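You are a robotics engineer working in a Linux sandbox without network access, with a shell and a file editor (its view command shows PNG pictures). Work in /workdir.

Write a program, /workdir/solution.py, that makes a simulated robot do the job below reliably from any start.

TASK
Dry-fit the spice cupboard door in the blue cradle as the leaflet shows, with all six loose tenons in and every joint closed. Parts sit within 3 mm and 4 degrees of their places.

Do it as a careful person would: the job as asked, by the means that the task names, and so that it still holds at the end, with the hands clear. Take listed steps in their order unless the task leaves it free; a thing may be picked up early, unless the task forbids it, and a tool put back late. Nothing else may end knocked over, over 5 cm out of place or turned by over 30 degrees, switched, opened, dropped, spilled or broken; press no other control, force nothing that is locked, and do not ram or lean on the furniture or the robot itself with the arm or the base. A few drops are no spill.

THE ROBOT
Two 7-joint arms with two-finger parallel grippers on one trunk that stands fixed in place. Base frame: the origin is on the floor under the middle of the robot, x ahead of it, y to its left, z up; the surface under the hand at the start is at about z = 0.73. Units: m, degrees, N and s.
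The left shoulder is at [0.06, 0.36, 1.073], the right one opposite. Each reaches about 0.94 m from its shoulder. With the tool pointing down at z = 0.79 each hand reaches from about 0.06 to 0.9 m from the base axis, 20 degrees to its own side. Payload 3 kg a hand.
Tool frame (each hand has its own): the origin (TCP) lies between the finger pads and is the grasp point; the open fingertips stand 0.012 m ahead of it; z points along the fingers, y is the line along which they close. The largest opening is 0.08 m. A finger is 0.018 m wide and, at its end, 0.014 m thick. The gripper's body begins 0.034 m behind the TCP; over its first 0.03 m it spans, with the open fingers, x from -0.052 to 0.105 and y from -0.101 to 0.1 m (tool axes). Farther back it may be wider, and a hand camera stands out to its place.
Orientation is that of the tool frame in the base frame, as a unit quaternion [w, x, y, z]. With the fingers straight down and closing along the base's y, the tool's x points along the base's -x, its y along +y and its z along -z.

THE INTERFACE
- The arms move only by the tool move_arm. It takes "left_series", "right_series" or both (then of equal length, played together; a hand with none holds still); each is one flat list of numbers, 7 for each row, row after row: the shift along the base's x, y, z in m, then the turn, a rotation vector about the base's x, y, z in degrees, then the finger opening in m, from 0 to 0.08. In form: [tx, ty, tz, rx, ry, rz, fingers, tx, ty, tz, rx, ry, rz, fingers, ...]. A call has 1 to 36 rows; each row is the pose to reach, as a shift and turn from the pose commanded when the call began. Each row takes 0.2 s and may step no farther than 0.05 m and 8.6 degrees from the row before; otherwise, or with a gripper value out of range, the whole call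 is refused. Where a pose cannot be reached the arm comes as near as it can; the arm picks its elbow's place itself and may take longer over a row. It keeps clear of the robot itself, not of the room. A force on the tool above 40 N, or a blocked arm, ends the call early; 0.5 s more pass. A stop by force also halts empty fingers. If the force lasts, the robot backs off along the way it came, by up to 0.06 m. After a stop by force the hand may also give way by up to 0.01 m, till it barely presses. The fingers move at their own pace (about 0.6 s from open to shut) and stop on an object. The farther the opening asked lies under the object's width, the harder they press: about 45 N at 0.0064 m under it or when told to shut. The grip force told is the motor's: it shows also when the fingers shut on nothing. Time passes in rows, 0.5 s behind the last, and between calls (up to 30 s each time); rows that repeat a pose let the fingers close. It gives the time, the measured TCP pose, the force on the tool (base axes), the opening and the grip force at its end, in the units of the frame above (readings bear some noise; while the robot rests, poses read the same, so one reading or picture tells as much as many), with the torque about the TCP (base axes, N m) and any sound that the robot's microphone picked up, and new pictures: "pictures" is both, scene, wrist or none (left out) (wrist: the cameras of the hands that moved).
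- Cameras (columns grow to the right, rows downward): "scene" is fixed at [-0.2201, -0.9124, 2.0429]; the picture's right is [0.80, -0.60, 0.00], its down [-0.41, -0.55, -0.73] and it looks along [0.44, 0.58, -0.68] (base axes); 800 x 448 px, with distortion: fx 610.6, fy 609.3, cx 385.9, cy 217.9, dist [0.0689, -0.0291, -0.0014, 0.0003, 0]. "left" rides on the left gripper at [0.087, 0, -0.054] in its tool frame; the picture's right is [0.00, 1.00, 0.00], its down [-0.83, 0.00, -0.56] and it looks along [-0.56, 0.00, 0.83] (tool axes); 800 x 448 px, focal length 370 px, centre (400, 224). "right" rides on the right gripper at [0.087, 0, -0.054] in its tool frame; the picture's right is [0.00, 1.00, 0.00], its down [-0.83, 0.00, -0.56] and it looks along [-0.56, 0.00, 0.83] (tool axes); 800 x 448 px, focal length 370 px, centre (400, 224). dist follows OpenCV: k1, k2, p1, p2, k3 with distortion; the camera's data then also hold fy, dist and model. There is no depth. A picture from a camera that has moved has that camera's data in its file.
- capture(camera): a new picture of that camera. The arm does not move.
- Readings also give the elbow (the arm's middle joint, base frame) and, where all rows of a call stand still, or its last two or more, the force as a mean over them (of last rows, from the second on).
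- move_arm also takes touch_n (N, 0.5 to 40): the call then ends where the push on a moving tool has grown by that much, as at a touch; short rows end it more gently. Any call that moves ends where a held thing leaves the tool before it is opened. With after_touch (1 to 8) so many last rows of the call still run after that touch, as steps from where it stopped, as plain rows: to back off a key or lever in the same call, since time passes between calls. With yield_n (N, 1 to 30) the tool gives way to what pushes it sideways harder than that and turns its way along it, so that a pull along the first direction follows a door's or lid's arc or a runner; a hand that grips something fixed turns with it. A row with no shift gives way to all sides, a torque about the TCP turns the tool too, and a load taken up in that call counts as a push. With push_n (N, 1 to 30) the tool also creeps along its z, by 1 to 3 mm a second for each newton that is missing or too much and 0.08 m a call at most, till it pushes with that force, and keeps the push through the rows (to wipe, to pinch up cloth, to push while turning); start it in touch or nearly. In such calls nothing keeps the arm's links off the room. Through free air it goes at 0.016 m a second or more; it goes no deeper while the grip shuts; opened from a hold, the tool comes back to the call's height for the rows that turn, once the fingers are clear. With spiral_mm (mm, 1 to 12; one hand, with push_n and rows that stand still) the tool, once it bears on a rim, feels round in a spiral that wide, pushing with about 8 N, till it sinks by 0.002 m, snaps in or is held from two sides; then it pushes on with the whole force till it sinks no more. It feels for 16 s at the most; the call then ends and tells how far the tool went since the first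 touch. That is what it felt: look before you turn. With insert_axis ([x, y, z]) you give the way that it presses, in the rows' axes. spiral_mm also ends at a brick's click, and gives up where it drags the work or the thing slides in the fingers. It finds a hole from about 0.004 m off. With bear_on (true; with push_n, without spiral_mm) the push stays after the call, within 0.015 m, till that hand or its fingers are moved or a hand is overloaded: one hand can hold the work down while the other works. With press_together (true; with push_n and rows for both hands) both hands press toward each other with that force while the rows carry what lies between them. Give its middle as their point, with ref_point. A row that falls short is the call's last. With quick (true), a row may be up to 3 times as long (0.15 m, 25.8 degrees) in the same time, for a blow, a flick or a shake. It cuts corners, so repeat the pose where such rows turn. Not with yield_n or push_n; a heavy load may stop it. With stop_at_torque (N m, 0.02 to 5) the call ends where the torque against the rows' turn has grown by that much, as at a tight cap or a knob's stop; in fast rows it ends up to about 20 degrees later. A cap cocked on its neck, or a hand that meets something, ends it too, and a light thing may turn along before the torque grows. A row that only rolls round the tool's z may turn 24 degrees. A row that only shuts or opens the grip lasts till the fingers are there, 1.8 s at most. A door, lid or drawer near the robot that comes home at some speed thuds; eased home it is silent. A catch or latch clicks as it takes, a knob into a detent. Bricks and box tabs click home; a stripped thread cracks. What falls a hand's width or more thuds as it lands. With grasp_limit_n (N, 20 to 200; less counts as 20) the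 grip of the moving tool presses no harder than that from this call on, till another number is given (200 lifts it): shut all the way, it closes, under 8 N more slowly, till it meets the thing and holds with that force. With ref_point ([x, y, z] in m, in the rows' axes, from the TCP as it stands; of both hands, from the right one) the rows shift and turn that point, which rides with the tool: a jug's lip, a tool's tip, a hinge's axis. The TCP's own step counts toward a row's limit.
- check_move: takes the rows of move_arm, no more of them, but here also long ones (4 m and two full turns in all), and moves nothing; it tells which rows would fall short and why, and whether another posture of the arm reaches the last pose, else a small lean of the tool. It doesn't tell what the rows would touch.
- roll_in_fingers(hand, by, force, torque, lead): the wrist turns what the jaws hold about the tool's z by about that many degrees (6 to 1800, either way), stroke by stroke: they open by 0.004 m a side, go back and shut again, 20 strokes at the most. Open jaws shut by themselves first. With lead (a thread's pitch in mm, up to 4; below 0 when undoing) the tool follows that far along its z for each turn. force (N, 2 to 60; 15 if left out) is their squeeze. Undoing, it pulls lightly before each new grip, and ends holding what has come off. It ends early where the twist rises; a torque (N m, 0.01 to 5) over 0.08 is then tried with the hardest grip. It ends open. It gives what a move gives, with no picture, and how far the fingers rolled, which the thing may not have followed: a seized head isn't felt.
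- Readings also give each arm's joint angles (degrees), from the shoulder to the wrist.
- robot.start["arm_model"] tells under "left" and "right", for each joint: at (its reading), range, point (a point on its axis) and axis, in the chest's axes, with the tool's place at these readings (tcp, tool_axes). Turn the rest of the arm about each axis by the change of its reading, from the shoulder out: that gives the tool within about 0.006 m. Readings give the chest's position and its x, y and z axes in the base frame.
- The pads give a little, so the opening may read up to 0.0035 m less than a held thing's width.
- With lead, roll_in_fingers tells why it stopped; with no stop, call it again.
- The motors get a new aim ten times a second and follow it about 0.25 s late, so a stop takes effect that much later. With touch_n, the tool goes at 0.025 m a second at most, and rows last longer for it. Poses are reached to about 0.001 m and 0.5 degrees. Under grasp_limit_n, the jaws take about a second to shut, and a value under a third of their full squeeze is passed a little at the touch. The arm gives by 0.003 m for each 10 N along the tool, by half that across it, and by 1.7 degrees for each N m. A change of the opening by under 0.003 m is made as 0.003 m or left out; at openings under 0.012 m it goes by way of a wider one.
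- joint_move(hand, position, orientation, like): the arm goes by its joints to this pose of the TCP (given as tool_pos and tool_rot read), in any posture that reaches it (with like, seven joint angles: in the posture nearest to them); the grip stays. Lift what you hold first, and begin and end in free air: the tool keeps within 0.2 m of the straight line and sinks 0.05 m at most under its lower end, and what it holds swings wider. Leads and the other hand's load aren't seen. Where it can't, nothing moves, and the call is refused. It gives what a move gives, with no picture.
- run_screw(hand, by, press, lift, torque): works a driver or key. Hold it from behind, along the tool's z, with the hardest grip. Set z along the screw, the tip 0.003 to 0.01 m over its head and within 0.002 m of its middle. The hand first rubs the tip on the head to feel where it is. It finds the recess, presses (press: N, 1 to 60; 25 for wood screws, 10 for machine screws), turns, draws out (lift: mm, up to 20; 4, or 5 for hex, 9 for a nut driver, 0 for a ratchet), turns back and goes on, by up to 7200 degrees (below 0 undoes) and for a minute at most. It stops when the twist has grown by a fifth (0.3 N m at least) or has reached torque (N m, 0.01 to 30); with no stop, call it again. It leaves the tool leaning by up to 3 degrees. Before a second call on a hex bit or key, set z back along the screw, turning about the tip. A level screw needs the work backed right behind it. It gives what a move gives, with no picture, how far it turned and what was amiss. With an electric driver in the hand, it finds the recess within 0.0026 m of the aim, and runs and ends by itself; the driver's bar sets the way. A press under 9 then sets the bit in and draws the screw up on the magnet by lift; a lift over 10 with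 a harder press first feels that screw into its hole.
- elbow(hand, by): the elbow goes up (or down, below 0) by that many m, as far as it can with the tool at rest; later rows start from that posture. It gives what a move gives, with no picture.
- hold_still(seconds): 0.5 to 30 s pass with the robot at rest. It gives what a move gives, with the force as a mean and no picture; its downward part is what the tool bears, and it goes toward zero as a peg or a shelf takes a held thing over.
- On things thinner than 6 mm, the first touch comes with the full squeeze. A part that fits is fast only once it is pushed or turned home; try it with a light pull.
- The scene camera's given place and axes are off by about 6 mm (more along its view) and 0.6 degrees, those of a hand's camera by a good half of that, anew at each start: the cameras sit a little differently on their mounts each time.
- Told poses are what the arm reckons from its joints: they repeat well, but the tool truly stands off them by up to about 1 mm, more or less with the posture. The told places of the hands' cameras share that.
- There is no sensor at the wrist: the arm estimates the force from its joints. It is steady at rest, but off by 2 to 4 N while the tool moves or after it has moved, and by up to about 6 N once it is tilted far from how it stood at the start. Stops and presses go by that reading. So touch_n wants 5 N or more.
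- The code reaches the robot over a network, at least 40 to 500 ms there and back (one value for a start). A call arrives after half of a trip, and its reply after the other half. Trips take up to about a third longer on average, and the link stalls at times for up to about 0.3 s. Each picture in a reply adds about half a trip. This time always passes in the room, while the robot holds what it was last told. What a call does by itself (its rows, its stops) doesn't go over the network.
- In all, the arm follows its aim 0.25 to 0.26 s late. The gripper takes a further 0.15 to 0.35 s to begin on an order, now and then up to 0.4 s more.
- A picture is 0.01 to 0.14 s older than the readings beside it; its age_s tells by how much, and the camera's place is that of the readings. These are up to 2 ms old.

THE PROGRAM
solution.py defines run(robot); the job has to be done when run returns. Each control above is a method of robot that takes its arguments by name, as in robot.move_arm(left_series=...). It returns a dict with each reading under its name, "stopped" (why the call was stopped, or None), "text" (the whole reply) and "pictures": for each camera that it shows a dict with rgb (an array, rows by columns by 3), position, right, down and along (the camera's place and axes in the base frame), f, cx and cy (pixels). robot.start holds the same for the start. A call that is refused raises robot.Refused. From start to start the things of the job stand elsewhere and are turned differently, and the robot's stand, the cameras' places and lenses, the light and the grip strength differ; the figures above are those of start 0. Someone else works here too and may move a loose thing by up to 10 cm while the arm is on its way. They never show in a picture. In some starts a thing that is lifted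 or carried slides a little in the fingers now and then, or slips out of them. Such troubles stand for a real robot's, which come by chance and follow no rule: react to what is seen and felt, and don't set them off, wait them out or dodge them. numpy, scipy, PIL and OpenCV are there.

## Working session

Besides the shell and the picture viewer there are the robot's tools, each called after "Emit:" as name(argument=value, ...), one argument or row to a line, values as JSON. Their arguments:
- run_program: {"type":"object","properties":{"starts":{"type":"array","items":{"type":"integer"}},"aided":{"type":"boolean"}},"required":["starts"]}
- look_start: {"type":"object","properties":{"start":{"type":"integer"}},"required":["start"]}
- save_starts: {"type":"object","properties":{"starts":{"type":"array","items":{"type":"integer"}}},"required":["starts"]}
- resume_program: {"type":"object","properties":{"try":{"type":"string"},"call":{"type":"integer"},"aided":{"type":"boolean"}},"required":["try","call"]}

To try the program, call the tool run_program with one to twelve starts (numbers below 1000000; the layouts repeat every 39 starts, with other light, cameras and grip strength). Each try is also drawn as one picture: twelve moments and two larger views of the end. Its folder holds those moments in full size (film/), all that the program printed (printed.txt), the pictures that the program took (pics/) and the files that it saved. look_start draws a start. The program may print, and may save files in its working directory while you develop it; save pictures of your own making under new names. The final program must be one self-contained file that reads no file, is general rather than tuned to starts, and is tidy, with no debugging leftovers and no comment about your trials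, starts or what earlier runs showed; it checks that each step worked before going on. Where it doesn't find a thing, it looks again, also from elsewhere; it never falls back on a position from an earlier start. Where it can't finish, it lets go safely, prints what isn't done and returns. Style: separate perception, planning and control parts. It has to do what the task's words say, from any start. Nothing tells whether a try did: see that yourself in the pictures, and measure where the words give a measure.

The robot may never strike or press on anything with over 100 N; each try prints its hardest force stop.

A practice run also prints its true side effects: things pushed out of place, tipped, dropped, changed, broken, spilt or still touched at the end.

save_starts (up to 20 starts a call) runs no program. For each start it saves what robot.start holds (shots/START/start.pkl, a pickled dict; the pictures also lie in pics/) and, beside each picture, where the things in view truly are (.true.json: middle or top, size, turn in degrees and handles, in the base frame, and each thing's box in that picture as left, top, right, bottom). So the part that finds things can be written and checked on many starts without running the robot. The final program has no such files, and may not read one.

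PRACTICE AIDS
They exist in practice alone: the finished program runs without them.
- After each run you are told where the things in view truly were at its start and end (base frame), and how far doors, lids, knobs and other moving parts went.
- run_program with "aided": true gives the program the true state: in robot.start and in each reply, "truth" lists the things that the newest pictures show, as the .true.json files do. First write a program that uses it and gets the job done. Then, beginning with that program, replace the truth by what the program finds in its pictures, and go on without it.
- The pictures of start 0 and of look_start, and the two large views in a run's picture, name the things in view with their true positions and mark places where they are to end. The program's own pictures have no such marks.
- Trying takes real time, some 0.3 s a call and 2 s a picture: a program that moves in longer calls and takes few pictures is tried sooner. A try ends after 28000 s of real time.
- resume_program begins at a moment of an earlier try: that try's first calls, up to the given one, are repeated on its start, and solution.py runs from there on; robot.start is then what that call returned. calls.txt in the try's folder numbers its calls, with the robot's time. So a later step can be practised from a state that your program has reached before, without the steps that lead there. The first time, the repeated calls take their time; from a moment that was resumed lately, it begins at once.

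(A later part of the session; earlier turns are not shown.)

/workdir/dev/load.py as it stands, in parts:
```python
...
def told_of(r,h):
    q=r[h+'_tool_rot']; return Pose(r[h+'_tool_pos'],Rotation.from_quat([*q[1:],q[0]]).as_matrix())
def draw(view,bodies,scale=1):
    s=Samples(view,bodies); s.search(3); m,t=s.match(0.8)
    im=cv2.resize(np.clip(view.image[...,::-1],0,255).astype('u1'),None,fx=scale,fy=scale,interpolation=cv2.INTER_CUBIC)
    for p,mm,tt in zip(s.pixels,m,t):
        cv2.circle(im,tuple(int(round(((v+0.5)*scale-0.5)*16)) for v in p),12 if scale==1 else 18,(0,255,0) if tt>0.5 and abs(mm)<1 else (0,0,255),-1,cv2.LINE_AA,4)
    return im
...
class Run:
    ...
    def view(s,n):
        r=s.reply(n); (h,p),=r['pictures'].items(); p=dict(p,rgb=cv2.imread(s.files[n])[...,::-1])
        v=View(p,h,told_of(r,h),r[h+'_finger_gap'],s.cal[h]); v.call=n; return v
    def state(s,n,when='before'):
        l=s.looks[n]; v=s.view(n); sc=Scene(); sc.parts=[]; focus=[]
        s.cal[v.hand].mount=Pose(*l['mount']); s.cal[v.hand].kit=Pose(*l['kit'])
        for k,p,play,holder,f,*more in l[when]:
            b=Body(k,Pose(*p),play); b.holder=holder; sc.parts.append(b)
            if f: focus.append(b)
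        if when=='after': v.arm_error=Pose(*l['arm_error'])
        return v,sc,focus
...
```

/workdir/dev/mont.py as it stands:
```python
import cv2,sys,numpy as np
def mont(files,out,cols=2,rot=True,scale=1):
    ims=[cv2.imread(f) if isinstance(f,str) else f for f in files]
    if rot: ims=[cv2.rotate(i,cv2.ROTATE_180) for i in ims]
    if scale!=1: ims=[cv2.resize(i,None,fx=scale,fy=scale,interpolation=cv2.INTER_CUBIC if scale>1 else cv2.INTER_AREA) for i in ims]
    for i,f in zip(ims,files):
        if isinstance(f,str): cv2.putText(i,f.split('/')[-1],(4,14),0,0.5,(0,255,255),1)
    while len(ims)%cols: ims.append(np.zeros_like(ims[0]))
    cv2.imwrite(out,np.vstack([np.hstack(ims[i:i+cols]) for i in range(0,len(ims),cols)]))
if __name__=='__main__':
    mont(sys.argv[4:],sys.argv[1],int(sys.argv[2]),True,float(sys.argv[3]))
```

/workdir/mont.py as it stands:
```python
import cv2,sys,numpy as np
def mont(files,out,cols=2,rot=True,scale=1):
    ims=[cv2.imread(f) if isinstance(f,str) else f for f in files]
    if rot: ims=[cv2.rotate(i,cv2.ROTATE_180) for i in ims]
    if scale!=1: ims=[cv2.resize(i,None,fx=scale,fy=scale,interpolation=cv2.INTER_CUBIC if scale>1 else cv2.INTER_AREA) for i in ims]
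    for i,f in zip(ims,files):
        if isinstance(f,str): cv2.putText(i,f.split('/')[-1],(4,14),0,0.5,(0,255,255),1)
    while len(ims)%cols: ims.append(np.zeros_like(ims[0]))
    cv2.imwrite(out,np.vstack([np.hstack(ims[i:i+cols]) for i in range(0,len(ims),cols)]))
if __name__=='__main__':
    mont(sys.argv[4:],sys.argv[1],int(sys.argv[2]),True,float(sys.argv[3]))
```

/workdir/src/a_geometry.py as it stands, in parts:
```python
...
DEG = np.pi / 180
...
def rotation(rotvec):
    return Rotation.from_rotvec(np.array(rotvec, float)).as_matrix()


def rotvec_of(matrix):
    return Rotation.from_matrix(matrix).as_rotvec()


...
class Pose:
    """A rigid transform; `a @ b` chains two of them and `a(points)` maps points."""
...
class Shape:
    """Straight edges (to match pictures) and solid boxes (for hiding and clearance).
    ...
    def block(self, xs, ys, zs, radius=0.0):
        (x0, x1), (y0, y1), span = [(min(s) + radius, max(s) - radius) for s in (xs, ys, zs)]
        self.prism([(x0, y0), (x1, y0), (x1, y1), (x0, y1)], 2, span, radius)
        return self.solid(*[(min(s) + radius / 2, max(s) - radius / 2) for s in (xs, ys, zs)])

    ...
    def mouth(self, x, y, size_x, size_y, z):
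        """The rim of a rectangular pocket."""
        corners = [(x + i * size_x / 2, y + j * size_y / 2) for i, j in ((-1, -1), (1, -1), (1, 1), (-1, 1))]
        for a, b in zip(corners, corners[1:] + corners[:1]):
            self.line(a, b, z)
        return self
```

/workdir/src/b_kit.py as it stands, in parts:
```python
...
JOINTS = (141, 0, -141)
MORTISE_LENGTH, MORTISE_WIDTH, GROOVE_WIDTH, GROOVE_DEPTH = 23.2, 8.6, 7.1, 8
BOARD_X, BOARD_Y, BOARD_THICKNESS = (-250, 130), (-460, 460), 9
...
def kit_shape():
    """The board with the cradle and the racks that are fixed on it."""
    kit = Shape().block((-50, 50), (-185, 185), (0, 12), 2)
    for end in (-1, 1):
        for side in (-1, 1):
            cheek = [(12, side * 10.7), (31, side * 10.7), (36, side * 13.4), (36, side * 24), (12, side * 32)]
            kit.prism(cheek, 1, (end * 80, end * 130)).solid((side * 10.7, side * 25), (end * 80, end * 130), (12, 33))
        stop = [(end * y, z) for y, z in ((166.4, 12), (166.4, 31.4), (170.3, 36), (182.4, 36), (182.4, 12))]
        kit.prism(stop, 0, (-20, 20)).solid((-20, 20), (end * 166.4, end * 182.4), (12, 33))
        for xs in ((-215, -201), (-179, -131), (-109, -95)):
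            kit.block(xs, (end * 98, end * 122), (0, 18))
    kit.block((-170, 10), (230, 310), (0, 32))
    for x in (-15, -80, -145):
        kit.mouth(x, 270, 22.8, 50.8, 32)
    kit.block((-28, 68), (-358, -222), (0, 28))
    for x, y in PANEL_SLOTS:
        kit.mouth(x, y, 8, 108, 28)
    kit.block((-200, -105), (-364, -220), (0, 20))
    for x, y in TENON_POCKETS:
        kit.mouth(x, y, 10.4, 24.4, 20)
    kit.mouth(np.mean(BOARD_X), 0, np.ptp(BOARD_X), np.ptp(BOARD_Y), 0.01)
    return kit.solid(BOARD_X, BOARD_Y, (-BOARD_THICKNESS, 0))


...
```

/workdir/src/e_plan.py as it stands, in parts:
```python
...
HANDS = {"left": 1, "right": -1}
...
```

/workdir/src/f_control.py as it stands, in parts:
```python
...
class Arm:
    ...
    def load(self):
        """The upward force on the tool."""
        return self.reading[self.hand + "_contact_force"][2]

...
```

View /workdir/start0/pics/000_scene.png

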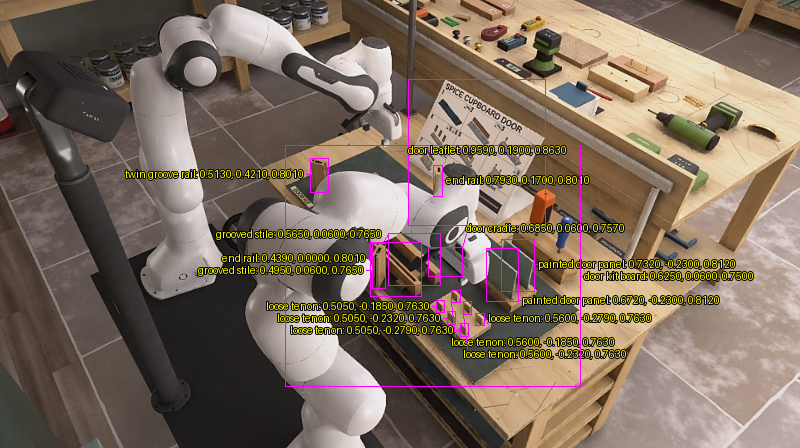

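```bash
cd /workdir; ls runs; ls runs/010*; ls runs/010*/pics | wc -l; sed -n 1,140p runs/010*/log.txt | cut -c1-200
```

```text
003_start13
004_start0
005_start0
006_start19
007_start19
008_start19
009_start19
010_start58
calls.txt
film
film.png
log.pkl
log.txt
pics
printed.txt
solution.py
288
 15 calibrated left 6 views 5583/0.87 mount [ 2.2 -1.9  2.2 -0.1 -0.2  0.1] kit [636.1   8.7 740.8] [-0.1 -0.1 -0. ] arm sd [0.3 0.4 0.4]
 28 calibrated right 6 views 5642/0.85 mount [ 0.2 -1.2 -0.1 -0.1  0.2  0.2] kit [636.1  10.2 740.8] [ 0.1 -0.  -0. ] arm sd [0.5 0.2 0.4]
 28 search 5s [('end rail', [-199.0, 212.0, 63.0], -117, 0), ('end rail', [-80.0, 361.0, 63.0], -50, 0)] missing ['twin rail'] leaflet [136.  72.  -9.] 0.0
 54 search 5s [] missing ['twin rail'] leaflet [136.  72.  -9.] 0.0
 55 === bottom stile at [-190.3    0. ] -> bottom stile [0. 0.] by left grasp [180.   0.   0.] [0.  0.  8.5] open 42 cost 0.0  clock 161.9 real 101
 57 look l tcp[-190.5   -0.1   80.8] arm[-0.4 -0.2  0.2] kit 338/0.88
        bottom stile 430/1.00 at[-190.6    0.    27.2] moved[ 0.   0.3  0.3  0.  -0.   0. ] err[-0.6  0.   1.2] yaw+0 tilt0
 59 look l tcp[-190.7    0.5   35.5] arm[-0.   0.1  0.2] kit 95/1.00
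        bottom stile 434/1.00 at[-190.6    0.    27. ] moved[ 0.  -0.  -0.2  0.1  0.  -0. ] err[-0.6  0.   1. ] yaw+0 tilt0
 61    settle [-0.4  0.1 -0.   0.5  0.2 -0.1] -> [-0.1  0.1 -0.  -0.2  0.1 -0.1] 2
 62    grip 0 gap 19.9 force 26.6
 65 look l tcp[ 1.   0.1 92.8] arm[ 0.4  0.7 -0.3] kit 407/0.86
        HELD bottom stile 434/1.00 at[ 1.1  0.1 84.5] moved[ 0.  -0.1  0.2  0.2  0.3  0. ] err[ 0.1 -0.9  0.5] yaw-0 tilt0
 67 look l tcp[ 0.1  0.2 70.2] arm[ 0.9  1.1 -0. ] kit 309/0.83
        HELD bottom stile 434/1.00 at[ 0.1  0.2 61.9] moved[ 0.   0.1  0.   0.2  0.  -0. ] err[ 0.1 -0.8  0.9] yaw+0 tilt0
 69    settle [-0.2 -0.2 -0.6 -0.3 -0.1  0. ] -> [ 0.3 -0.2  0.3  0.5  0.   0. ] 2
 70    lower 12.3 -> [ 0.  -0.  58.4] F[-0.8, -0.2, -2.9]
 71    lower 19.0 -> [ 0.3 -0.3 43.3] F[-1.2, 0.5, 4.5]
 72    lower -2.5 -> [ 0.3 -0.3 43.3] F[-0.5, 0.3, 1.9]
 73    grip 32 gap 31.9 force 0.1
 75 look l tcp[-0.8 -0.4 87.3] arm[ 0.3  0.7 -0.3] kit 448/0.76
        bottom stile 404/1.00 at[ 0.1  0.  34.7] moved[ 0.  -0.1  0.2  0.1 -0.  -0. ] err[0.1 0.  0.7] yaw-0 tilt0
101 search 5s [] missing ['twin rail'] leaflet [136.  72.  -9.] 0.0
102 === tenon at [-180. -245.] -> lower left tenon [  0. 141.] by left grasp [180.   0.   0.] [ 0.   0.  15.7] open 30 cost 0.0  clock 277.1 real 197
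105 look l tcp[-178.3 -244.9   85.6] arm[-0.3  1.6 -1.4] kit 583/0.76
        tenon 25/1.00 at[-180.  -244.9   24. ] moved[ 0.1 -0.  -0.  -0.4 -0.1 -0.7] err[ 0.   0.1 -0. ] yaw-1 tilt0
107 look l tcp[-179.9 -245.8   39.4] arm[-0.4  1.4 -1.2] kit 451/0.70
        tenon 43/0.53 at[-178.7 -246.6   24.1] moved[-1.7 -1.3  0.2 -3.6  0.9  2.6] err[ 1.3 -1.6  0.1] yaw+2 tilt0
107 search 2s [] missing ['twin rail', 'tenon'] leaflet [136.  72.  -9.] 0.0
107 MISHAP the tenon isn't where it was
133 search 5s [] missing ['twin rail', 'tenon'] leaflet [136.  72.  -9.] 0.0
134 === tenon at [-124.5 -245.9] -> lower left tenon [  0. 141.] by left grasp [180.   0.   0.] [ 0.   0.  15.7] open 30 cost 0.0  clock 370.6 real 277
137 look l tcp[-122.7 -246.8   84.6] arm[-0.7  1.3 -0.5] kit 776/0.79
        tenon 22/0.77 at[-125.  -246.2   24.1] moved[-0.3  0.4  0.   1.2 -0.1 -0.6] err[ 0.  -1.2  0.1] yaw+1 tilt0
139 look l tcp[-124.5 -246.6   40.2] arm[-0.9  1.  -1. ] kit 563/0.42
        tenon 34/0.53 at[-124.4 -246.3   24.1] moved[-0.2 -0.6  0.  -1.6 -0.8  7. ] err[ 0.6 -1.3  0.1] yaw+7 tilt0
        low: kit(0,0) 563/0.42
139 search 2s [] missing ['twin rail', 'tenon', 'tenon'] leaflet [136.  72.  -9.] 0.0
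139 MISHAP the tenon isn't where it was
165 search 4s [] missing ['twin rail', 'tenon', 'tenon'] leaflet [136.  72.  -9.] 0.0
165 === tenon at [-125.3 -292.5] -> lower left tenon [  0. 141.] by right grasp [  0. -10.   0.] [ 0.   0.  17.1] open 30 cost 0.4  clock 454.3 real 352
167 look r tcp[-125.9 -292.    85.5] arm[-0.2  0.1  0.9] kit 876/0.70
        tenon 24/0.96 at[-125.2 -291.3   24.1] moved[ 1.3 -0.1  0.1 -0.   0.2  0.7] err[-0.2  0.7  0.1] yaw+0 tilt0
169 look r tcp[-124.  -291.2   41.3] arm[-0.1  0.1  0.6] kit 766/0.59
        tenon 35/0.86 at[-125.  -291.5   24.2] moved[-0.2 -0.2  0.1  0.2 -0.  -0.1] err[0.  0.5 0.2] yaw+0 tilt0
171    settle [ 0.2  1.  -0.   0.1 -0.3  0.1] -> [-0.5  0.3  0.2 -0.  -0.2 -0.4] 2
172    grip 0 gap 7.3 force 26.2
176 look r tcp[  0.7 141.  119. ] arm[ 0.4 -0.6  0.4] kit 934/0.67
        HELD tenon 70/0.97 at[  0.9 142.1 102.2] moved[ 1.1 -0.2  0.2  0.3 -0.2  0. ] err[-0.1  1.1  0.2] yaw+0 tilt0
        bottom stile 218/0.97 at[ 0.  -0.1 34.7] moved[-0.1  0.1  0.1  0.  -0.  -0.2] err[ 0.  -0.1  0.7] yaw-0 tilt0
        low: end rail(-198,212) 65/0.15
178 look r tcp[  0.8 139.2  97.6] arm[ 0.6 -0.7  0.5] kit 947/0.64
        HELD tenon 57/0.91 at[  0.9 140.6  80.2] moved[ 0.4 -0.  -0.6  0.1 -0.2  0.1] err[-0.1  0.6 -0.8] yaw-0 tilt1
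        bottom stile 257/0.98 at[ 0.3 -0.4 34.9] moved[-0.3 -0.2  0.1  0.1 -0.   0.1] err[ 0.3 -0.4  0.9] yaw-0 tilt0
        low: end rail(-198,211) 44/0.02
180    settle [-0.2  0.5 -0.8  0.4  0.3 -0.1] -> [-0.5 -0.3  0.6 -0.3  0.2 -0. ] 2
181    lower 12.5 -> [  0.5 139.2  92.1] F[-4.0, -1.9, 11.9]
182    lower -5.7 -> [  0.5 139.2  92.1] F[-2.6, -0.9, 3.9]
184    lower 18.8 -> [  1.  143.9  86.8] F[-7.6, -0.2, 33.0]
185    lower -15.4 -> [  0.5 142.8  86.7] F[-2.6, 2.4, 9.4]
186    grip 20 gap 19.6 force 0.0
188 look r tcp[ -0.3 140.6 125.9] arm[ 0.4 -0.5  0.6] kit 937/0.72
        tenon 18/0.89 at[  0.6 140.4  56. ] moved[-0.2 -0.  -0.  -1.2 -0.1  0.6] err[  0.6  -5.6 -10. ] yaw+1 tilt67
        bottom stile 189/0.99 at[ 0.2 -0.1 34.9] moved[ 0.3  0.   0.1 -0.  -0.   0. ] err[-0.8 -0.1  0.9] yaw-0 tilt0
        low: end rail(-198,211) 72/0.21
215 search 4s [] missing ['twin rail', 'tenon', 'tenon'] leaflet [136.  72.  -9.] 0.0
215 === tenon at [-125.  -339.1] -> lower middle tenon [0. 0.] by right grasp [0. 0. 0.] [ 0.   0.  15.7] open 30 cost 0.0  clock 589.4 real 501
217 look r tcp[-124.8 -339.5   83.3] arm[0.5 0.1 1.1] kit 694/0.91
        tenon 19/0.95 at[-125.3 -338.8   24.1] moved[ 0.3  0.3  0.   0.2 -0.   0.3] err[-0.3  0.2  0.1] yaw+1 tilt0
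219 look r tcp[-125.1 -339.4   39.5] arm[0.4 0.1 1. ] kit 520/0.74
        tenon 37/1.00 at[-125.1 -338.3   24.1] moved[ 0.5 -0.2  0.  -0.2  0.6 -0.1] err[-0.1  0.7  0.1] yaw+1 tilt0
221    settle [-1.3 -0.1 -0.3  0.4  0.4 -0.1] -> [ 0.1  0.5 -0.2  0.  -0.2 -0.1] 2
222    grip 0 gap 7.3 force 26.1
225 look r tcp[  0.4  -2.1 116.9] arm[1.4 0.2 0.6] kit 450/0.84
        HELD tenon 68/0.96 at[  0.6  -3.  101.6] moved[-1.  -0.2  0.4  0.2 -0.2  0.1] err[-0.4 -1.   0.6] yaw-0 tilt1
        bottom stile 310/0.97 at[ 0.3 -0.1 35. ] moved[-0.  -0.1  0.1  0.   0.  -0. ] err[-0.7 -0.1  1. ] yaw-0 tilt0
227 look r tcp[ 0.3  1.7 96.3] arm[ 1.3 -0.1  0.8] kit 443/0.77
        HELD tenon 62/0.90 at[ 0.6  1.2 80.7] moved[ 0.5 -0.1 -0.2 -0.4  0.3  0.3] err[-0.4  0.2 -0.3] yaw+0 tilt1
        bottom stile 309/0.96 at[ 0.4 -0.1 35.1] moved[-0.  -0.1  0.1  0.   0.  -0. ] err[-0.6 -0.1  1.1] yaw-0 tilt0
229    settle [ 1.4  0.  -0.3 -0.5 -0.2  0.2] -> [-0.1 -0.1 -0.3  0.2 -0.1 -0.2] 2
230    lower 11.7 -> [ 0.4 -0.1 84.3] F[-1.0, -0.6, -0.1]
231    lower 16.0 -> [ 0.7  0.8 76.8] F[-5.9, -3.9, 15.7]
232    lower 5.0 -> [ 1.   1.  73.8] F[-7.1, -3.2, 20.9]
233    lower 5.0 -> [ 0.9  1.6 69.3] F[-9.0, -2.9, 20.9]
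234    lower -9.7 -> [ 0.7  0.9 69.2] F[-1.8, 0.5, 3.3]
235    grip 20 gap 20.4 force 0.0
237 look r tcp[  0.7   0.7 113.7] arm[ 0.6 -0.3  0.4] kit 596/0.80
        tenon 14/0.93 at[ 0.7  1.2 56.4] moved[ 1.3 -0.2  0.4  0.3  0.4 -0.1] err[-0.3  1.2 -1.6] yaw-0 tilt0
        bottom stile 385/1.00 at[ 0.3 -0.1 35.2] moved[ 0.   0.1  0.1 -0.   0.   0.1] err[0.3 0.9 1.2] yaw-0 tilt0
263 search 5s [] missing ['twin rail', 'tenon', 'tenon'] leaflet [136.  72.  -9.] 0.0
264 === tenon at [-180.6 -290.2] -> lower right tenon [   0. -141.] by left grasp [180. -20.   0.] [ 0.   0.  18.1] open 30 cost 1.8  clock 711.6 real 602
267 look l tcp[-179.3 -291.    88.7] arm[-1.7  1.1 -0.8] kit 724/0.82
        tenon 23/0.91 at[-179.7 -293.5   24.5] moved[-3.3 -0.8  0.2  0.2 -0.1 -0.8] err[ 0.3 -1.5  0.5] yaw+1 tilt0
269 look l tcp[-180.  -293.3   42.4] arm[-0.9  0.7 -0.8] kit 790/0.48
        tenon 47/0.49 at[-177.7 -294.3   24.8] moved[-0.8 -2.   0.2 -7.2  1.5  1.6] err[ 2.3 -2.3  0.8] yaw+2 tilt0
        low: kit(0,0) 790/0.48
269 search 2s [] missing ['twin rail', 'tenon', 'tenon', 'tenon'] leaflet [136.  72.  -9.] 0.0
269 MISHAP the tenon isn't where it was
295 search 4s [] missing ['twin rail', 'tenon', 'tenon', 'tenon'] leaflet [136.  72.  -9.] 0.0
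295 === tenon at [-179.9 -338.3] -> lower right tenon [   0. -141.] by right grasp [ 0. 20.  0.] [ 0.   0.  18.1] open 30 cost 1.8  clock 797.4 real 667
297 look r tcp[-179.6 -339.6   87.5] arm[ 1.3 -0.2 -0. ] kit 516/0.87
        tenon 13/1.00 at[-179.9 -338.2   24.1] moved[ 0.1  0.  -0.  -0.7  0.  -1.1] err[0.1 0.8 0.1] yaw-1 tilt0
299 look r tcp[-179.8 -337.8   41.6] arm[1.2 0.3 0.4] kit 411/0.77
        tenon 32/0.91 at[-180.2 -338.4   24.1] moved[-0.2  0.4  0.   0.   0.   1.7] err[-0.2  0.6  0.1] yaw+1 tilt0
301    settle [ 0.8  0.4 -0.4  0.2 -0.1 -1.6] -> [-0.3  0.6  0.1  0.   0.1  0.4] 2
302    grip 0 gap 7.3 force 26.1
305 look r tcp[   0.5 -143.4  120. ] arm[ 1.1 -0.   1.1] kit 921/0.60
        HELD tenon 63/1.00 at[   0.8 -142.8  101.2] moved[ 0.7 -0.3 -0.7  0.1  2.   0. ] err[-0.2  1.2 -0.8] yaw-0 tilt1
        bottom stile 119/0.83 at[ 0.6 -1.1 35.2] moved[-1.  -0.4  0.  -0.1  0.  -0.1] err[ 0.6 -0.1  1.2] yaw-0 tilt0
307 look r tcp[  -0.6 -142.7   99.4] arm[1.1 0.2 1.2] kit 853/0.66
        HELD tenon 49/0.98 at[  -0.4 -141.5   80.8] moved[-0.2  0.1  0.1  0.2  0.2  0.2] err[-0.4  1.5 -1.2] yaw+0 tilt2
        bottom stile 85/0.94 at[ 0.6 -1.2 35.3] moved[-0.   0.1  0.1 -0.3  0.   0. ] err[ 0.6 -0.2  1.3] yaw-0 tilt0
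309    settle [ 0.7 -0.4 -0.   0.1 -0.   0.4] -> [-0.2  0.1  0.7 -0.1 -0.5  0.3] 2
310    lower 12.7 -> [   0.4 -142.8   92.8] F[-0.4, -0.3, 10.8]
311    lower -5.2 -> [  -0.6 -143.2   93. ] F[1.8, 0.1, 0.4]
313    lower 3.0 -> [  -0.1 -142.    74. ] F[-2.2, -2.2, 15.9]
314    lower -1.4 -> [   0.1 -141.9   74. ] F[-2.4, -2.1, 12.7]
315    grip 20 gap 20.4 force 0.0
317 look r tcp[  -0.7 -141.5  113.7] arm[1.6 0.3 1.2] kit 927/0.62
        tenon 4/1.00 at[   0.3 -141.5   56.1] moved[ 0.6 -0.2  0.1  0.1  0.4  0.9] err[-0.7  0.5 -1.9] yaw+1 tilt1
        bottom stile 177/0.97 at[ 0.5 -1.4 35.3] moved[-0.2  0.1  0.   0.1  0.   0.1] err[ 0.5 -0.4  1.3] yaw-0 tilt0
343 search 5s [] missing ['twin rail', 'tenon', 'tenon', 'tenon'] leaflet [136.  72.  -9.] 0.0
344 === end rail at [-79.5 361.4] -> left rail [  0. 141.] by left grasp [0. 0. 0.] [ 0.   0.  48.5] open 42 cost 0.0  clock 937.0 real 815
346 look l tcp[-79.1 360.9 155.7] arm[-0.6  0.2  0.2] kit 736/0.89
        end rail 203/0.95 at[-78.7 361.2  63. ] moved[ 0.7  0.5  0.3 -0.1  0.1  0.3]
        low: top stile(-120,0) 59/0.00
348 look l tcp[-78.1 361.5 111.1] arm[-0.6  0.2  0.5] kit 552/0.91
        end rail 198/0.89 at[-79.1 361.2  63.1] moved[-0.2 -0.3  0.1 -0.   0.  -0.6]
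        low: top stile(-120,0) 39/0.00
350    settle [ 0.3 -0.9 -0.5  0.1  0.3  0.5] -> [ 0.1  0.  -0.5 -0.2  0.2 -0. ] 2
351    grip 0 gap 19.9 force 25.8
354 look l tcp[ -0.5 140.5 212. ] arm[-0.1 -0.7 -0.8] kit 672/0.89
        HELD end rail 191/0.82 at[  0.2 140.3 163.6] moved[ 0.2  0.2  0.1 -0.1  0.5  0.7]
        tenon 1/1.00 at[  0.3 140.5  55.9] moved[ 0.1  0.4  0.  -0.3  0.   0.5] err[  0.3  -4.5 -10.1] yaw+1 tilt54
        bottom stile 35/0.83 at[ 0.3 -0.7 35.3] moved[ 0.3  0.1  0.   0.2 -0.   0.1] err[0.3 0.3 1.3] yaw+0 tilt0
        low: end rail(-198,212) 28/0.32
356 look l tcp[  0.3 141.9 193.8] arm[-0.  -0.6 -0.6] kit 684/0.82
        HELD end rail 190/0.88 at[  0.6 141.7 145.1] moved[ 0.   0.1 -0.3  0.1  0.4  0.2]
        tenon 0/0.00 at[  0.3 140.5  55.9] moved[0. 0. 0. 0. 0. 0.] err[ 0.3 -3.5 -9.1] yaw+0 tilt68
        bottom stile 25/0.92 at[ 0.4 -0.7 35.3] moved[ 0.  -0.1 -0.   0.1  0.   0. ] err[-0.6  0.3  1.3] yaw+0 tilt0
```

```bash
cd /workdir; cat > /tmp/a.py <<'E'
exec(open('/workdir/dev/load.py').read())
R=Run('010'); st=R.log['start']
cmd={h:told_of(st,h) for h in HANDS}
rows=[]
for i,(name,kw,r) in enumerate(R.log['calls']):
    for h in HANDS:
        s=kw.get(h+'_series')
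        if not s: continue
        s=np.array(s).reshape(-1,7); last=s[-1]; prev=s[-2] if len(s)>1 else np.zeros(7)
        cmd[h]=Pose(cmd[h].t+last[:3],rotation(last[3:6]*DEG)@cmd[h].R)
        t=told_of(r,h); e=np.r_[(t.t-cmd[h].t)*1000,rotvec_of(t.R@cmd[h].R.T)/DEG]
        rows.append((i+1,h,len(s),last[:6]*[1000,1000,1000,1,1,1],e,r['stopped'],'push_n' in kw,r[h+'_contact_force']))
for row in rows:
    if 54<row[0]<76 or 164<row[0]<182 or 343<row[0]<360: print(row[0],row[1][0],row[2],np.round(row[3],1),np.round(row[4],2),row[5],row[6])
E
python3 /tmp/a.py
```

```text
55 r 18 [-195.9 -390.    79.8    0.1    0.2 -104.9] [-0.47  0.26  0.04  0.28 -0.07 -0.08] None False
56 l 22 [ 105.5 -490.3 -299.    -0.    -0.2  -44.7] [-0.28 -0.54  0.16 -0.02  0.24 -0.32] None False
57 l 1 [0. 0. 0. 0. 0. 0.] [ 0.12 -0.24  0.26 -0.02  0.24 -0.16] None False
58 l 5 [ -0.2  -0.2 -45.   -0.1  -0.2   0. ] [-0.3  -0.28 -0.12  0.04 -0.24 -0.2 ] None False
59 l 1 [0. 0. 0. 0. 0. 0.] [-0.1  -0.08 -0.02  0.04 -0.24 -0.2 ] None False
60 l 1 [ 0.1 -0.4  0.   0.2  0.5  0.1] [ 0.1   0.14  0.06 -0.05  0.01 -0.26] None False
61 l 1 [-0.2 -0.2 -0.1  0.1 -0.2  0.1] [-0.01  0.26  0.04 -0.15  0.26 -0.32] None False
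62 l 1 [0. 0. 0. 0. 0. 0.] [-0.31 -0.74 -0.06  0.02 -0.23  0.09] None False
63 l 5 [ 0.  0. 35.  0.  0.  0.] [-0.35  0.22 -0.26  0.1  -0.15  0.09] None False
64 l 15 [190.9  -0.2  22.   -0.2  -0.1  -0.4] [-0.19 -0.32  0.19 -0.1  -0.02 -0.04] None False
65 l 1 [0. 0. 0. 0. 0. 0.] [-0.09 -0.02  0.29 -0.1  -0.02 -0.04] None False
66 l 6 [ -1.1  -0.2 -22.    0.6  -0.2   0.1] [-0.19 -0.32  0.21  0.01  0.06 -0.09] None False
67 l 1 [0. 0. 0. 0. 0. 0.] [-0.19 -0.32 -0.09  0.01  0.06 -0.09] None False
68 l 1 [-0.2 -0.2  0.6 -0.1 -0.3 -0. ] [-0.    0.01 -0.21  0.08  0.33 -0.07] None False
69 l 1 [-0.2 -0.3  0.1 -0.1 -0.3 -0. ] [ 0.18 -0.26  0.07  0.06 -0.13 -0.05] None False
70 l 4 [ -0.   -0.  -12.3   0.    0.    0. ] [ 0.09  0.05 -0.35  0.06 -0.13 -0.05] None False
71 l 4 [ -0.  -0. -19.   0.   0.   0.] [ 0.4  -0.25  3.55 -0.1   0.03 -0.05] None False
72 l 1 [0.  0.  2.5 0.  0.  0. ] [ 0.4  -0.25  1.07 -0.1   0.03 -0.05] None False
73 l 1 [0. 0. 0. 0. 0. 0.] [ 0.2  -0.15  1.27 -0.1  -0.13 -0.05] None False
74 l 5 [ 0.  0. 45.  0.  0. -0.] [-0.43  0.14 -0.53 -0.02 -0.05 -0.05] None False
75 l 1 [0. 0. 0. 0. 0. 0.] [-0.43  0.24 -0.13 -0.1  -0.13 -0.05] None False
165 r 1 [0. 0. 0. 0. 0. 0.] [-0.28  0.35  0.13 -0.13  0.12  0.03] None False
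166 r 20 [ -26.2 -171.8 -213.8    9.1    5.1  -60.1] [-0.83  0.1   0.31 -0.11  0.04  0.24] None False
167 r 1 [0. 0. 0. 0. 0. 0.] [-0.83  0.5   0.41  0.05  0.04  0.24] None False
168 r 6 [  1.    1.  -44.3  -0.1  -0.2   0.7] [0.28 0.41 0.13 0.03 0.3  0.03] None False
169 r 1 [0. 0. 0. 0. 0. 0.] [0.18 0.51 0.23 0.03 0.3  0.03] None False
170 r 1 [-1.  -0.2 -0.   0.3 -0.1 -0.1] [-0.44  1.02  0.03  0.03 -0.02  0.21] None False
171 r 1 [ 0.6 -0.5  0.2  0.   0.3 -0.2] [-0.17  0.52  0.14 -0.14  0.03 -0.15] None False
172 r 1 [0. 0. 0. 0. 0. 0.] [-0.17  0.42  0.14 -0.14  0.03 -0.15] None False
173 r 5 [-0.1 -0.2 35.   0.   0.  -0. ] [-0.59  0.21 -0.16 -0.14  0.03 -0.15] None False
174 r 22 [125.4 433.5  50.7  -0.    0.1   0.1] [-0.6   0.35  0.46  0.06 -0.23  0.09] None False
175 r 1 [ 0.   0.  -7.5  0.   0.   0. ] [-0.7   0.54  0.66  0.06 -0.39  0.07] None False
176 r 1 [0. 0. 0. 0. 0. 0.] [-0.8   0.54  0.26  0.06 -0.23  0.09] None False
177 r 6 [ -0.4  -1.1 -21.1  -0.4   0.1  -0.2] [-0.35 -0.2  -0.3   0.09  0.02  0.02] None False
178 r 1 [0. 0. 0. 0. 0. 0.] [-0.35 -0.    0.1   0.09  0.02  0.02] None False
179 r 1 [-0.5  0.   0.8 -0.3 -0.5  0. ] [-0.35  0.85  0.4  -0.1   0.16 -0.04] None False
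180 r 1 [-0.  -0.9 -0.3  0.2 -0.1  0.1] [-0.65  0.3   0.9   0.1  -0.11 -0.14] None False
181 r 4 [  0.    0.  -12.5   0.    0.    0. ] [-0.16  0.78  6.59 -0.06 -0.11 -0.14] None False
344 r 18 [-195.9 -389.2   79.2   -0.1   -0.2 -104.9] [ -1.64   5.47 -29.41  -0.34  -0.18   0.41] None False
345 l 15 [ 216.6 -129.4 -224.6    0.2    0.1   -5. ] [-1.15 -1.1  -0.56  0.16 -0.07 -0.19] None False
346 l 1 [0. 0. 0. 0. 0. 0.] [-1.05 -0.8  -0.26  0.01 -0.13 -0.04] None False
347 l 5 [  0.6   0.1 -44.2  -0.3  -0.    0.2] [-0.43 -0.36 -0.45 -0.04 -0.2  -0.23] None False
348 l 1 [0. 0. 0. 0. 0. 0.] [-0.53 -0.36 -0.35 -0.14 -0.16 -0.23] None False
349 l 1 [-0.9 -0.4  0.5  0.2  0.2 -0.5] [-0.77 -0.5   0.17  0.3  -0.16 -0.27] None False
350 l 1 [ 0.2  0.1 -0.5 -0.4  0.   0. ] [-0.72 -0.64 -0.31  0.02 -0.08 -0.31] None False
351 l 1 [0. 0. 0. 0. 0. 0.] [-0.72 -0.44 -0.21  0.02 -0.08 -0.31] None False
352 l 5 [ 0.   0.1 35.   0.   0.   0. ] [-0.93 -0.66  0.09  0.02 -0.08 -0.31] None False
353 l 14 [  79.5 -220.8   65.6    0.3   -0.4  -39.6] [-0.9  -0.63 -0.86 -0.16 -0.35 -0.11] None False
354 l 1 [0. 0. 0. 0. 0. 0.] [-1.   -0.43 -0.66  0.01 -0.35 -0.11] None False
355 l 6 [ -0.1   0.6 -21.1  -0.5   0.5  -0.9] [-0.12 -0.01  2.71  0.3  -0.36  0.25] None False
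356 l 1 [0. 0. 0. 0. 0. 0.] [-0.12  0.29  2.41  0.3  -0.36  0.25] None False
357 l 1 [-0.8 -0.5 -2.6 -0.8  0.  -0.6] [ 0.3  -0.64  4.04  0.45 -0.53  0.03] None False
358 l 1 [-0.4  0.9 -1.6 -0.2  0.2  0.2] [ 0.02 -0.46  2.36  0.29 -0.21 -0.2 ] None False
359 l 3 [ -0.   -0.  -10.3   0.    0.    0. ] [ 1.24 -2.83 11.89  0.37 -0.29 -0.2 ] None False
```

```bash
cd /workdir; python3 - <<'E'
import re
s=open('src/b_kit.py').read()
s=s.replace('23.2, 8.6, 7.1, 8','23, 8.5, 7, 8')
s=s.replace('kit = Shape().block((-50, 50), (-185, 185), (0, 12), 2)','kit = Shape().block((-50, 50), (-185, 185), (0, 12), 1)')
s=s.replace('((166.4, 12), (166.4, 31.4), (170.3, 36), (182.4, 36), (182.4, 12))','((166, 12), (166, 31), (170, 36), (182, 36), (182, 12))').replace('(end * 166.4, end * 182.4)','(end * 166, end * 182)')
s=s.replace('kit.mouth(x, 270, 22.8, 50.8, 32)','kit.mouth(x, 270, 22.4, 50.4, 32)')
s=s.replace('kit.mouth(x, y, 8, 108, 28)','kit.mouth(x, y, 8.4, 107, 28)')
s=s.replace('kit.block((-200, -105), (-364, -220), (0, 20))','kit.block((-200, -105), (-364, -220), (0, 19))').replace('10.4, 24.4, 20)','10.4, 24.4, 19)')
open('src/b_kit.py','w').write(s)
E
cat > /tmp/a.py <<'E'
exec(open('/workdir/dev/load.py').read())
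R=Run('010'); ims=[]
for n in (176,178,227,307,188,237):
    v=R.view(n); im=cv2.imread(R.files[n])
    ims.append(cv2.resize(im[40:300,270:530],None,fx=2.5,fy=2.5,interpolation=cv2.INTER_CUBIC))
cv2.imwrite('/workdir/v/a.png',np.vstack([np.hstack(ims[:3]),np.hstack(ims[3:])]))
E
python3 /tmp/a.py
```

```text
(no output)
```

View /workdir/v/a.png

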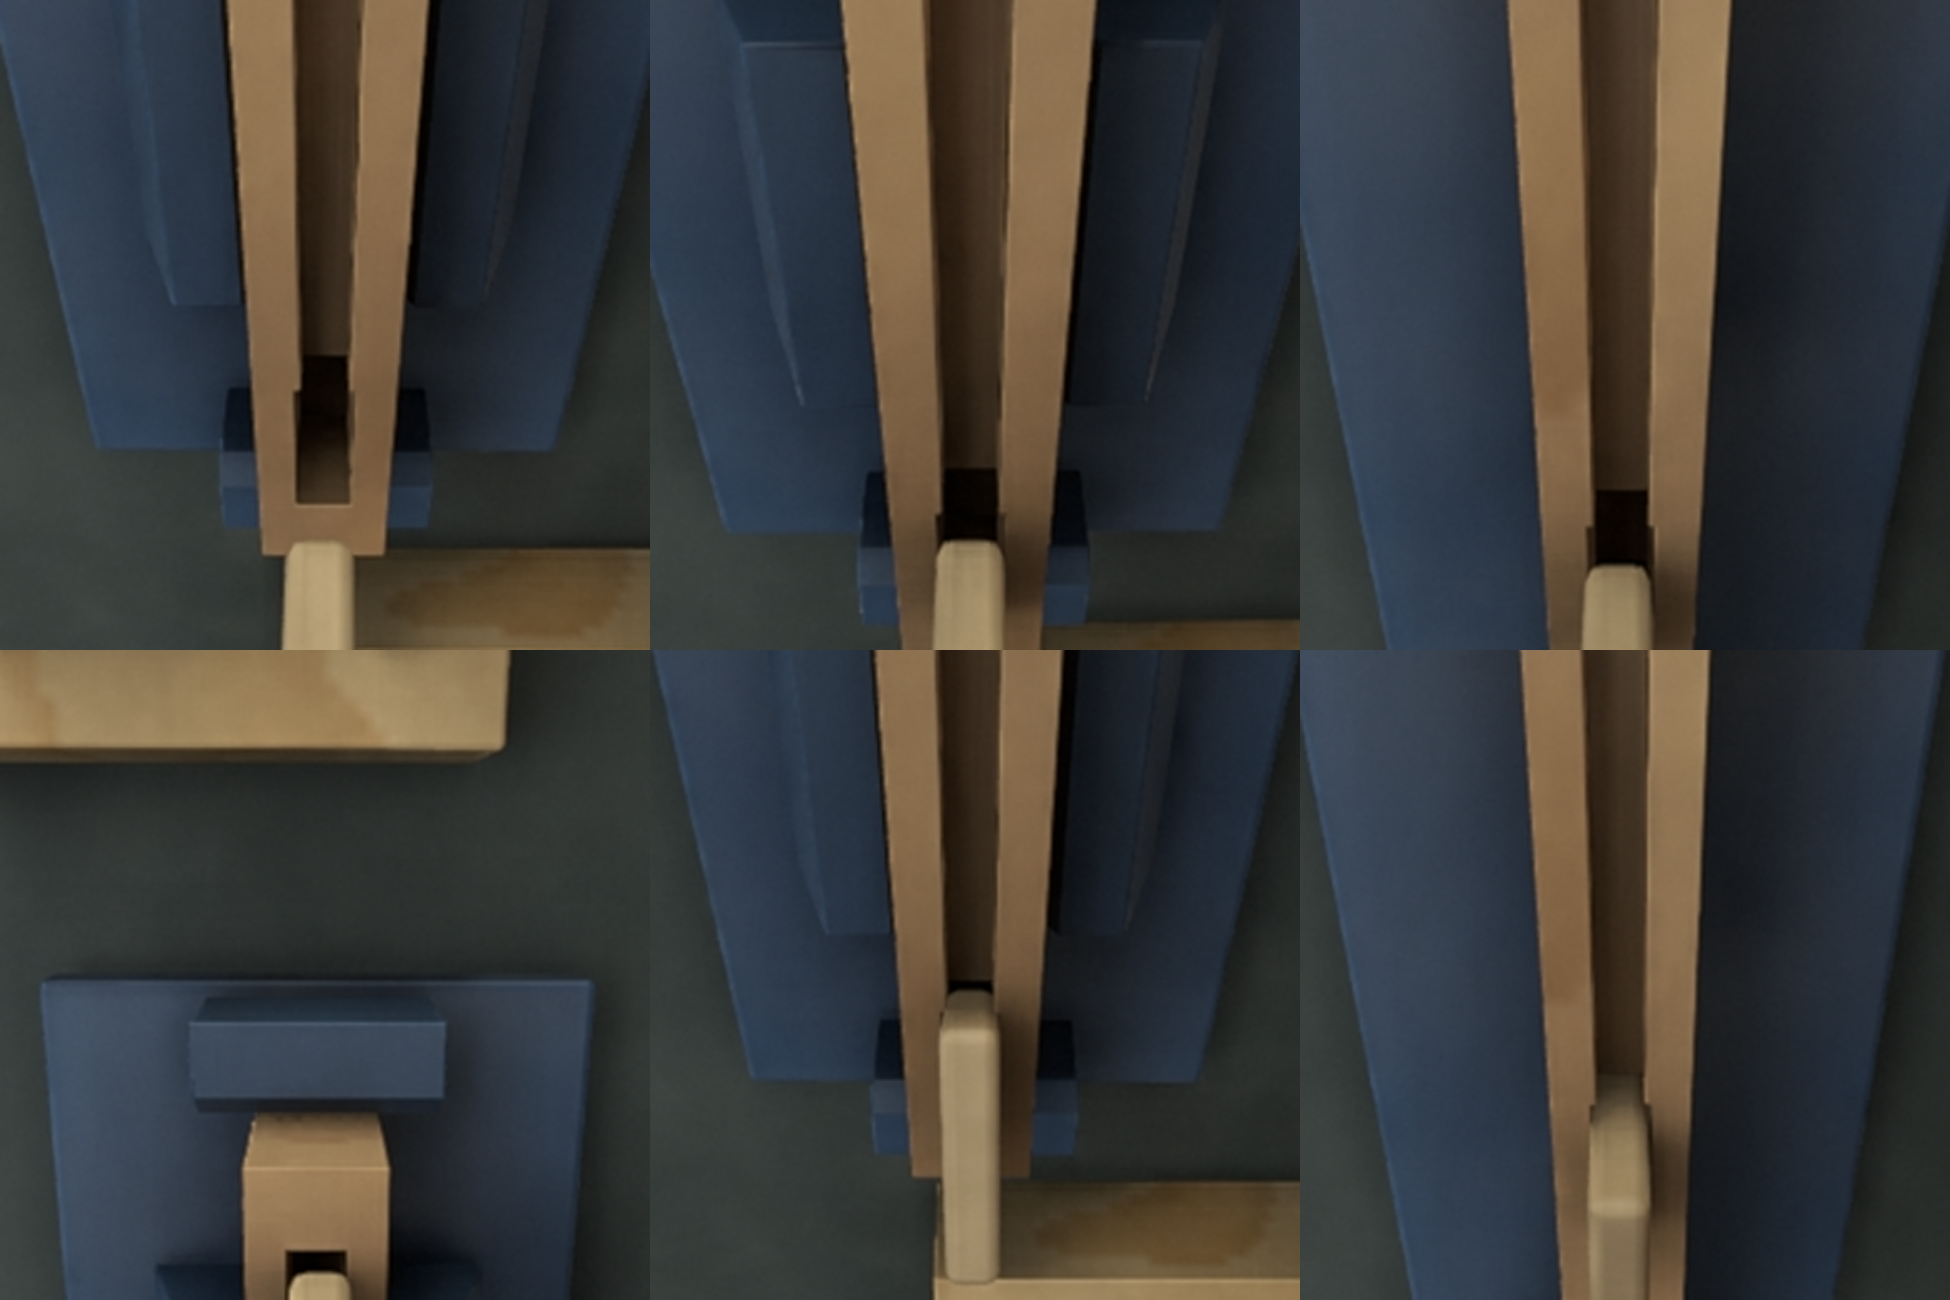

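```bash
cd /workdir; cat > /tmp/a.py <<'E'
exec(open('/workdir/dev/load.py').read())
R=Run('010'); ims=[]
for n in (176,227,307):
    v,sc,f=R.state(n,'after'); im=cv2.imread(R.files[n])
    ims.append(cv2.resize(im[230:448,310:490],None,fx=3,fy=3,interpolation=cv2.INTER_CUBIC))
    ims.append(draw(v,[b for b in sc.parts if b.holder],3)[230*3:448*3,310*3:490*3])
cv2.imwrite('/workdir/v/a.png',np.vstack([np.hstack(ims[0::2]),np.hstack(ims[1::2])]))
E
python3 /tmp/a.py
```

```text
(no output)
```

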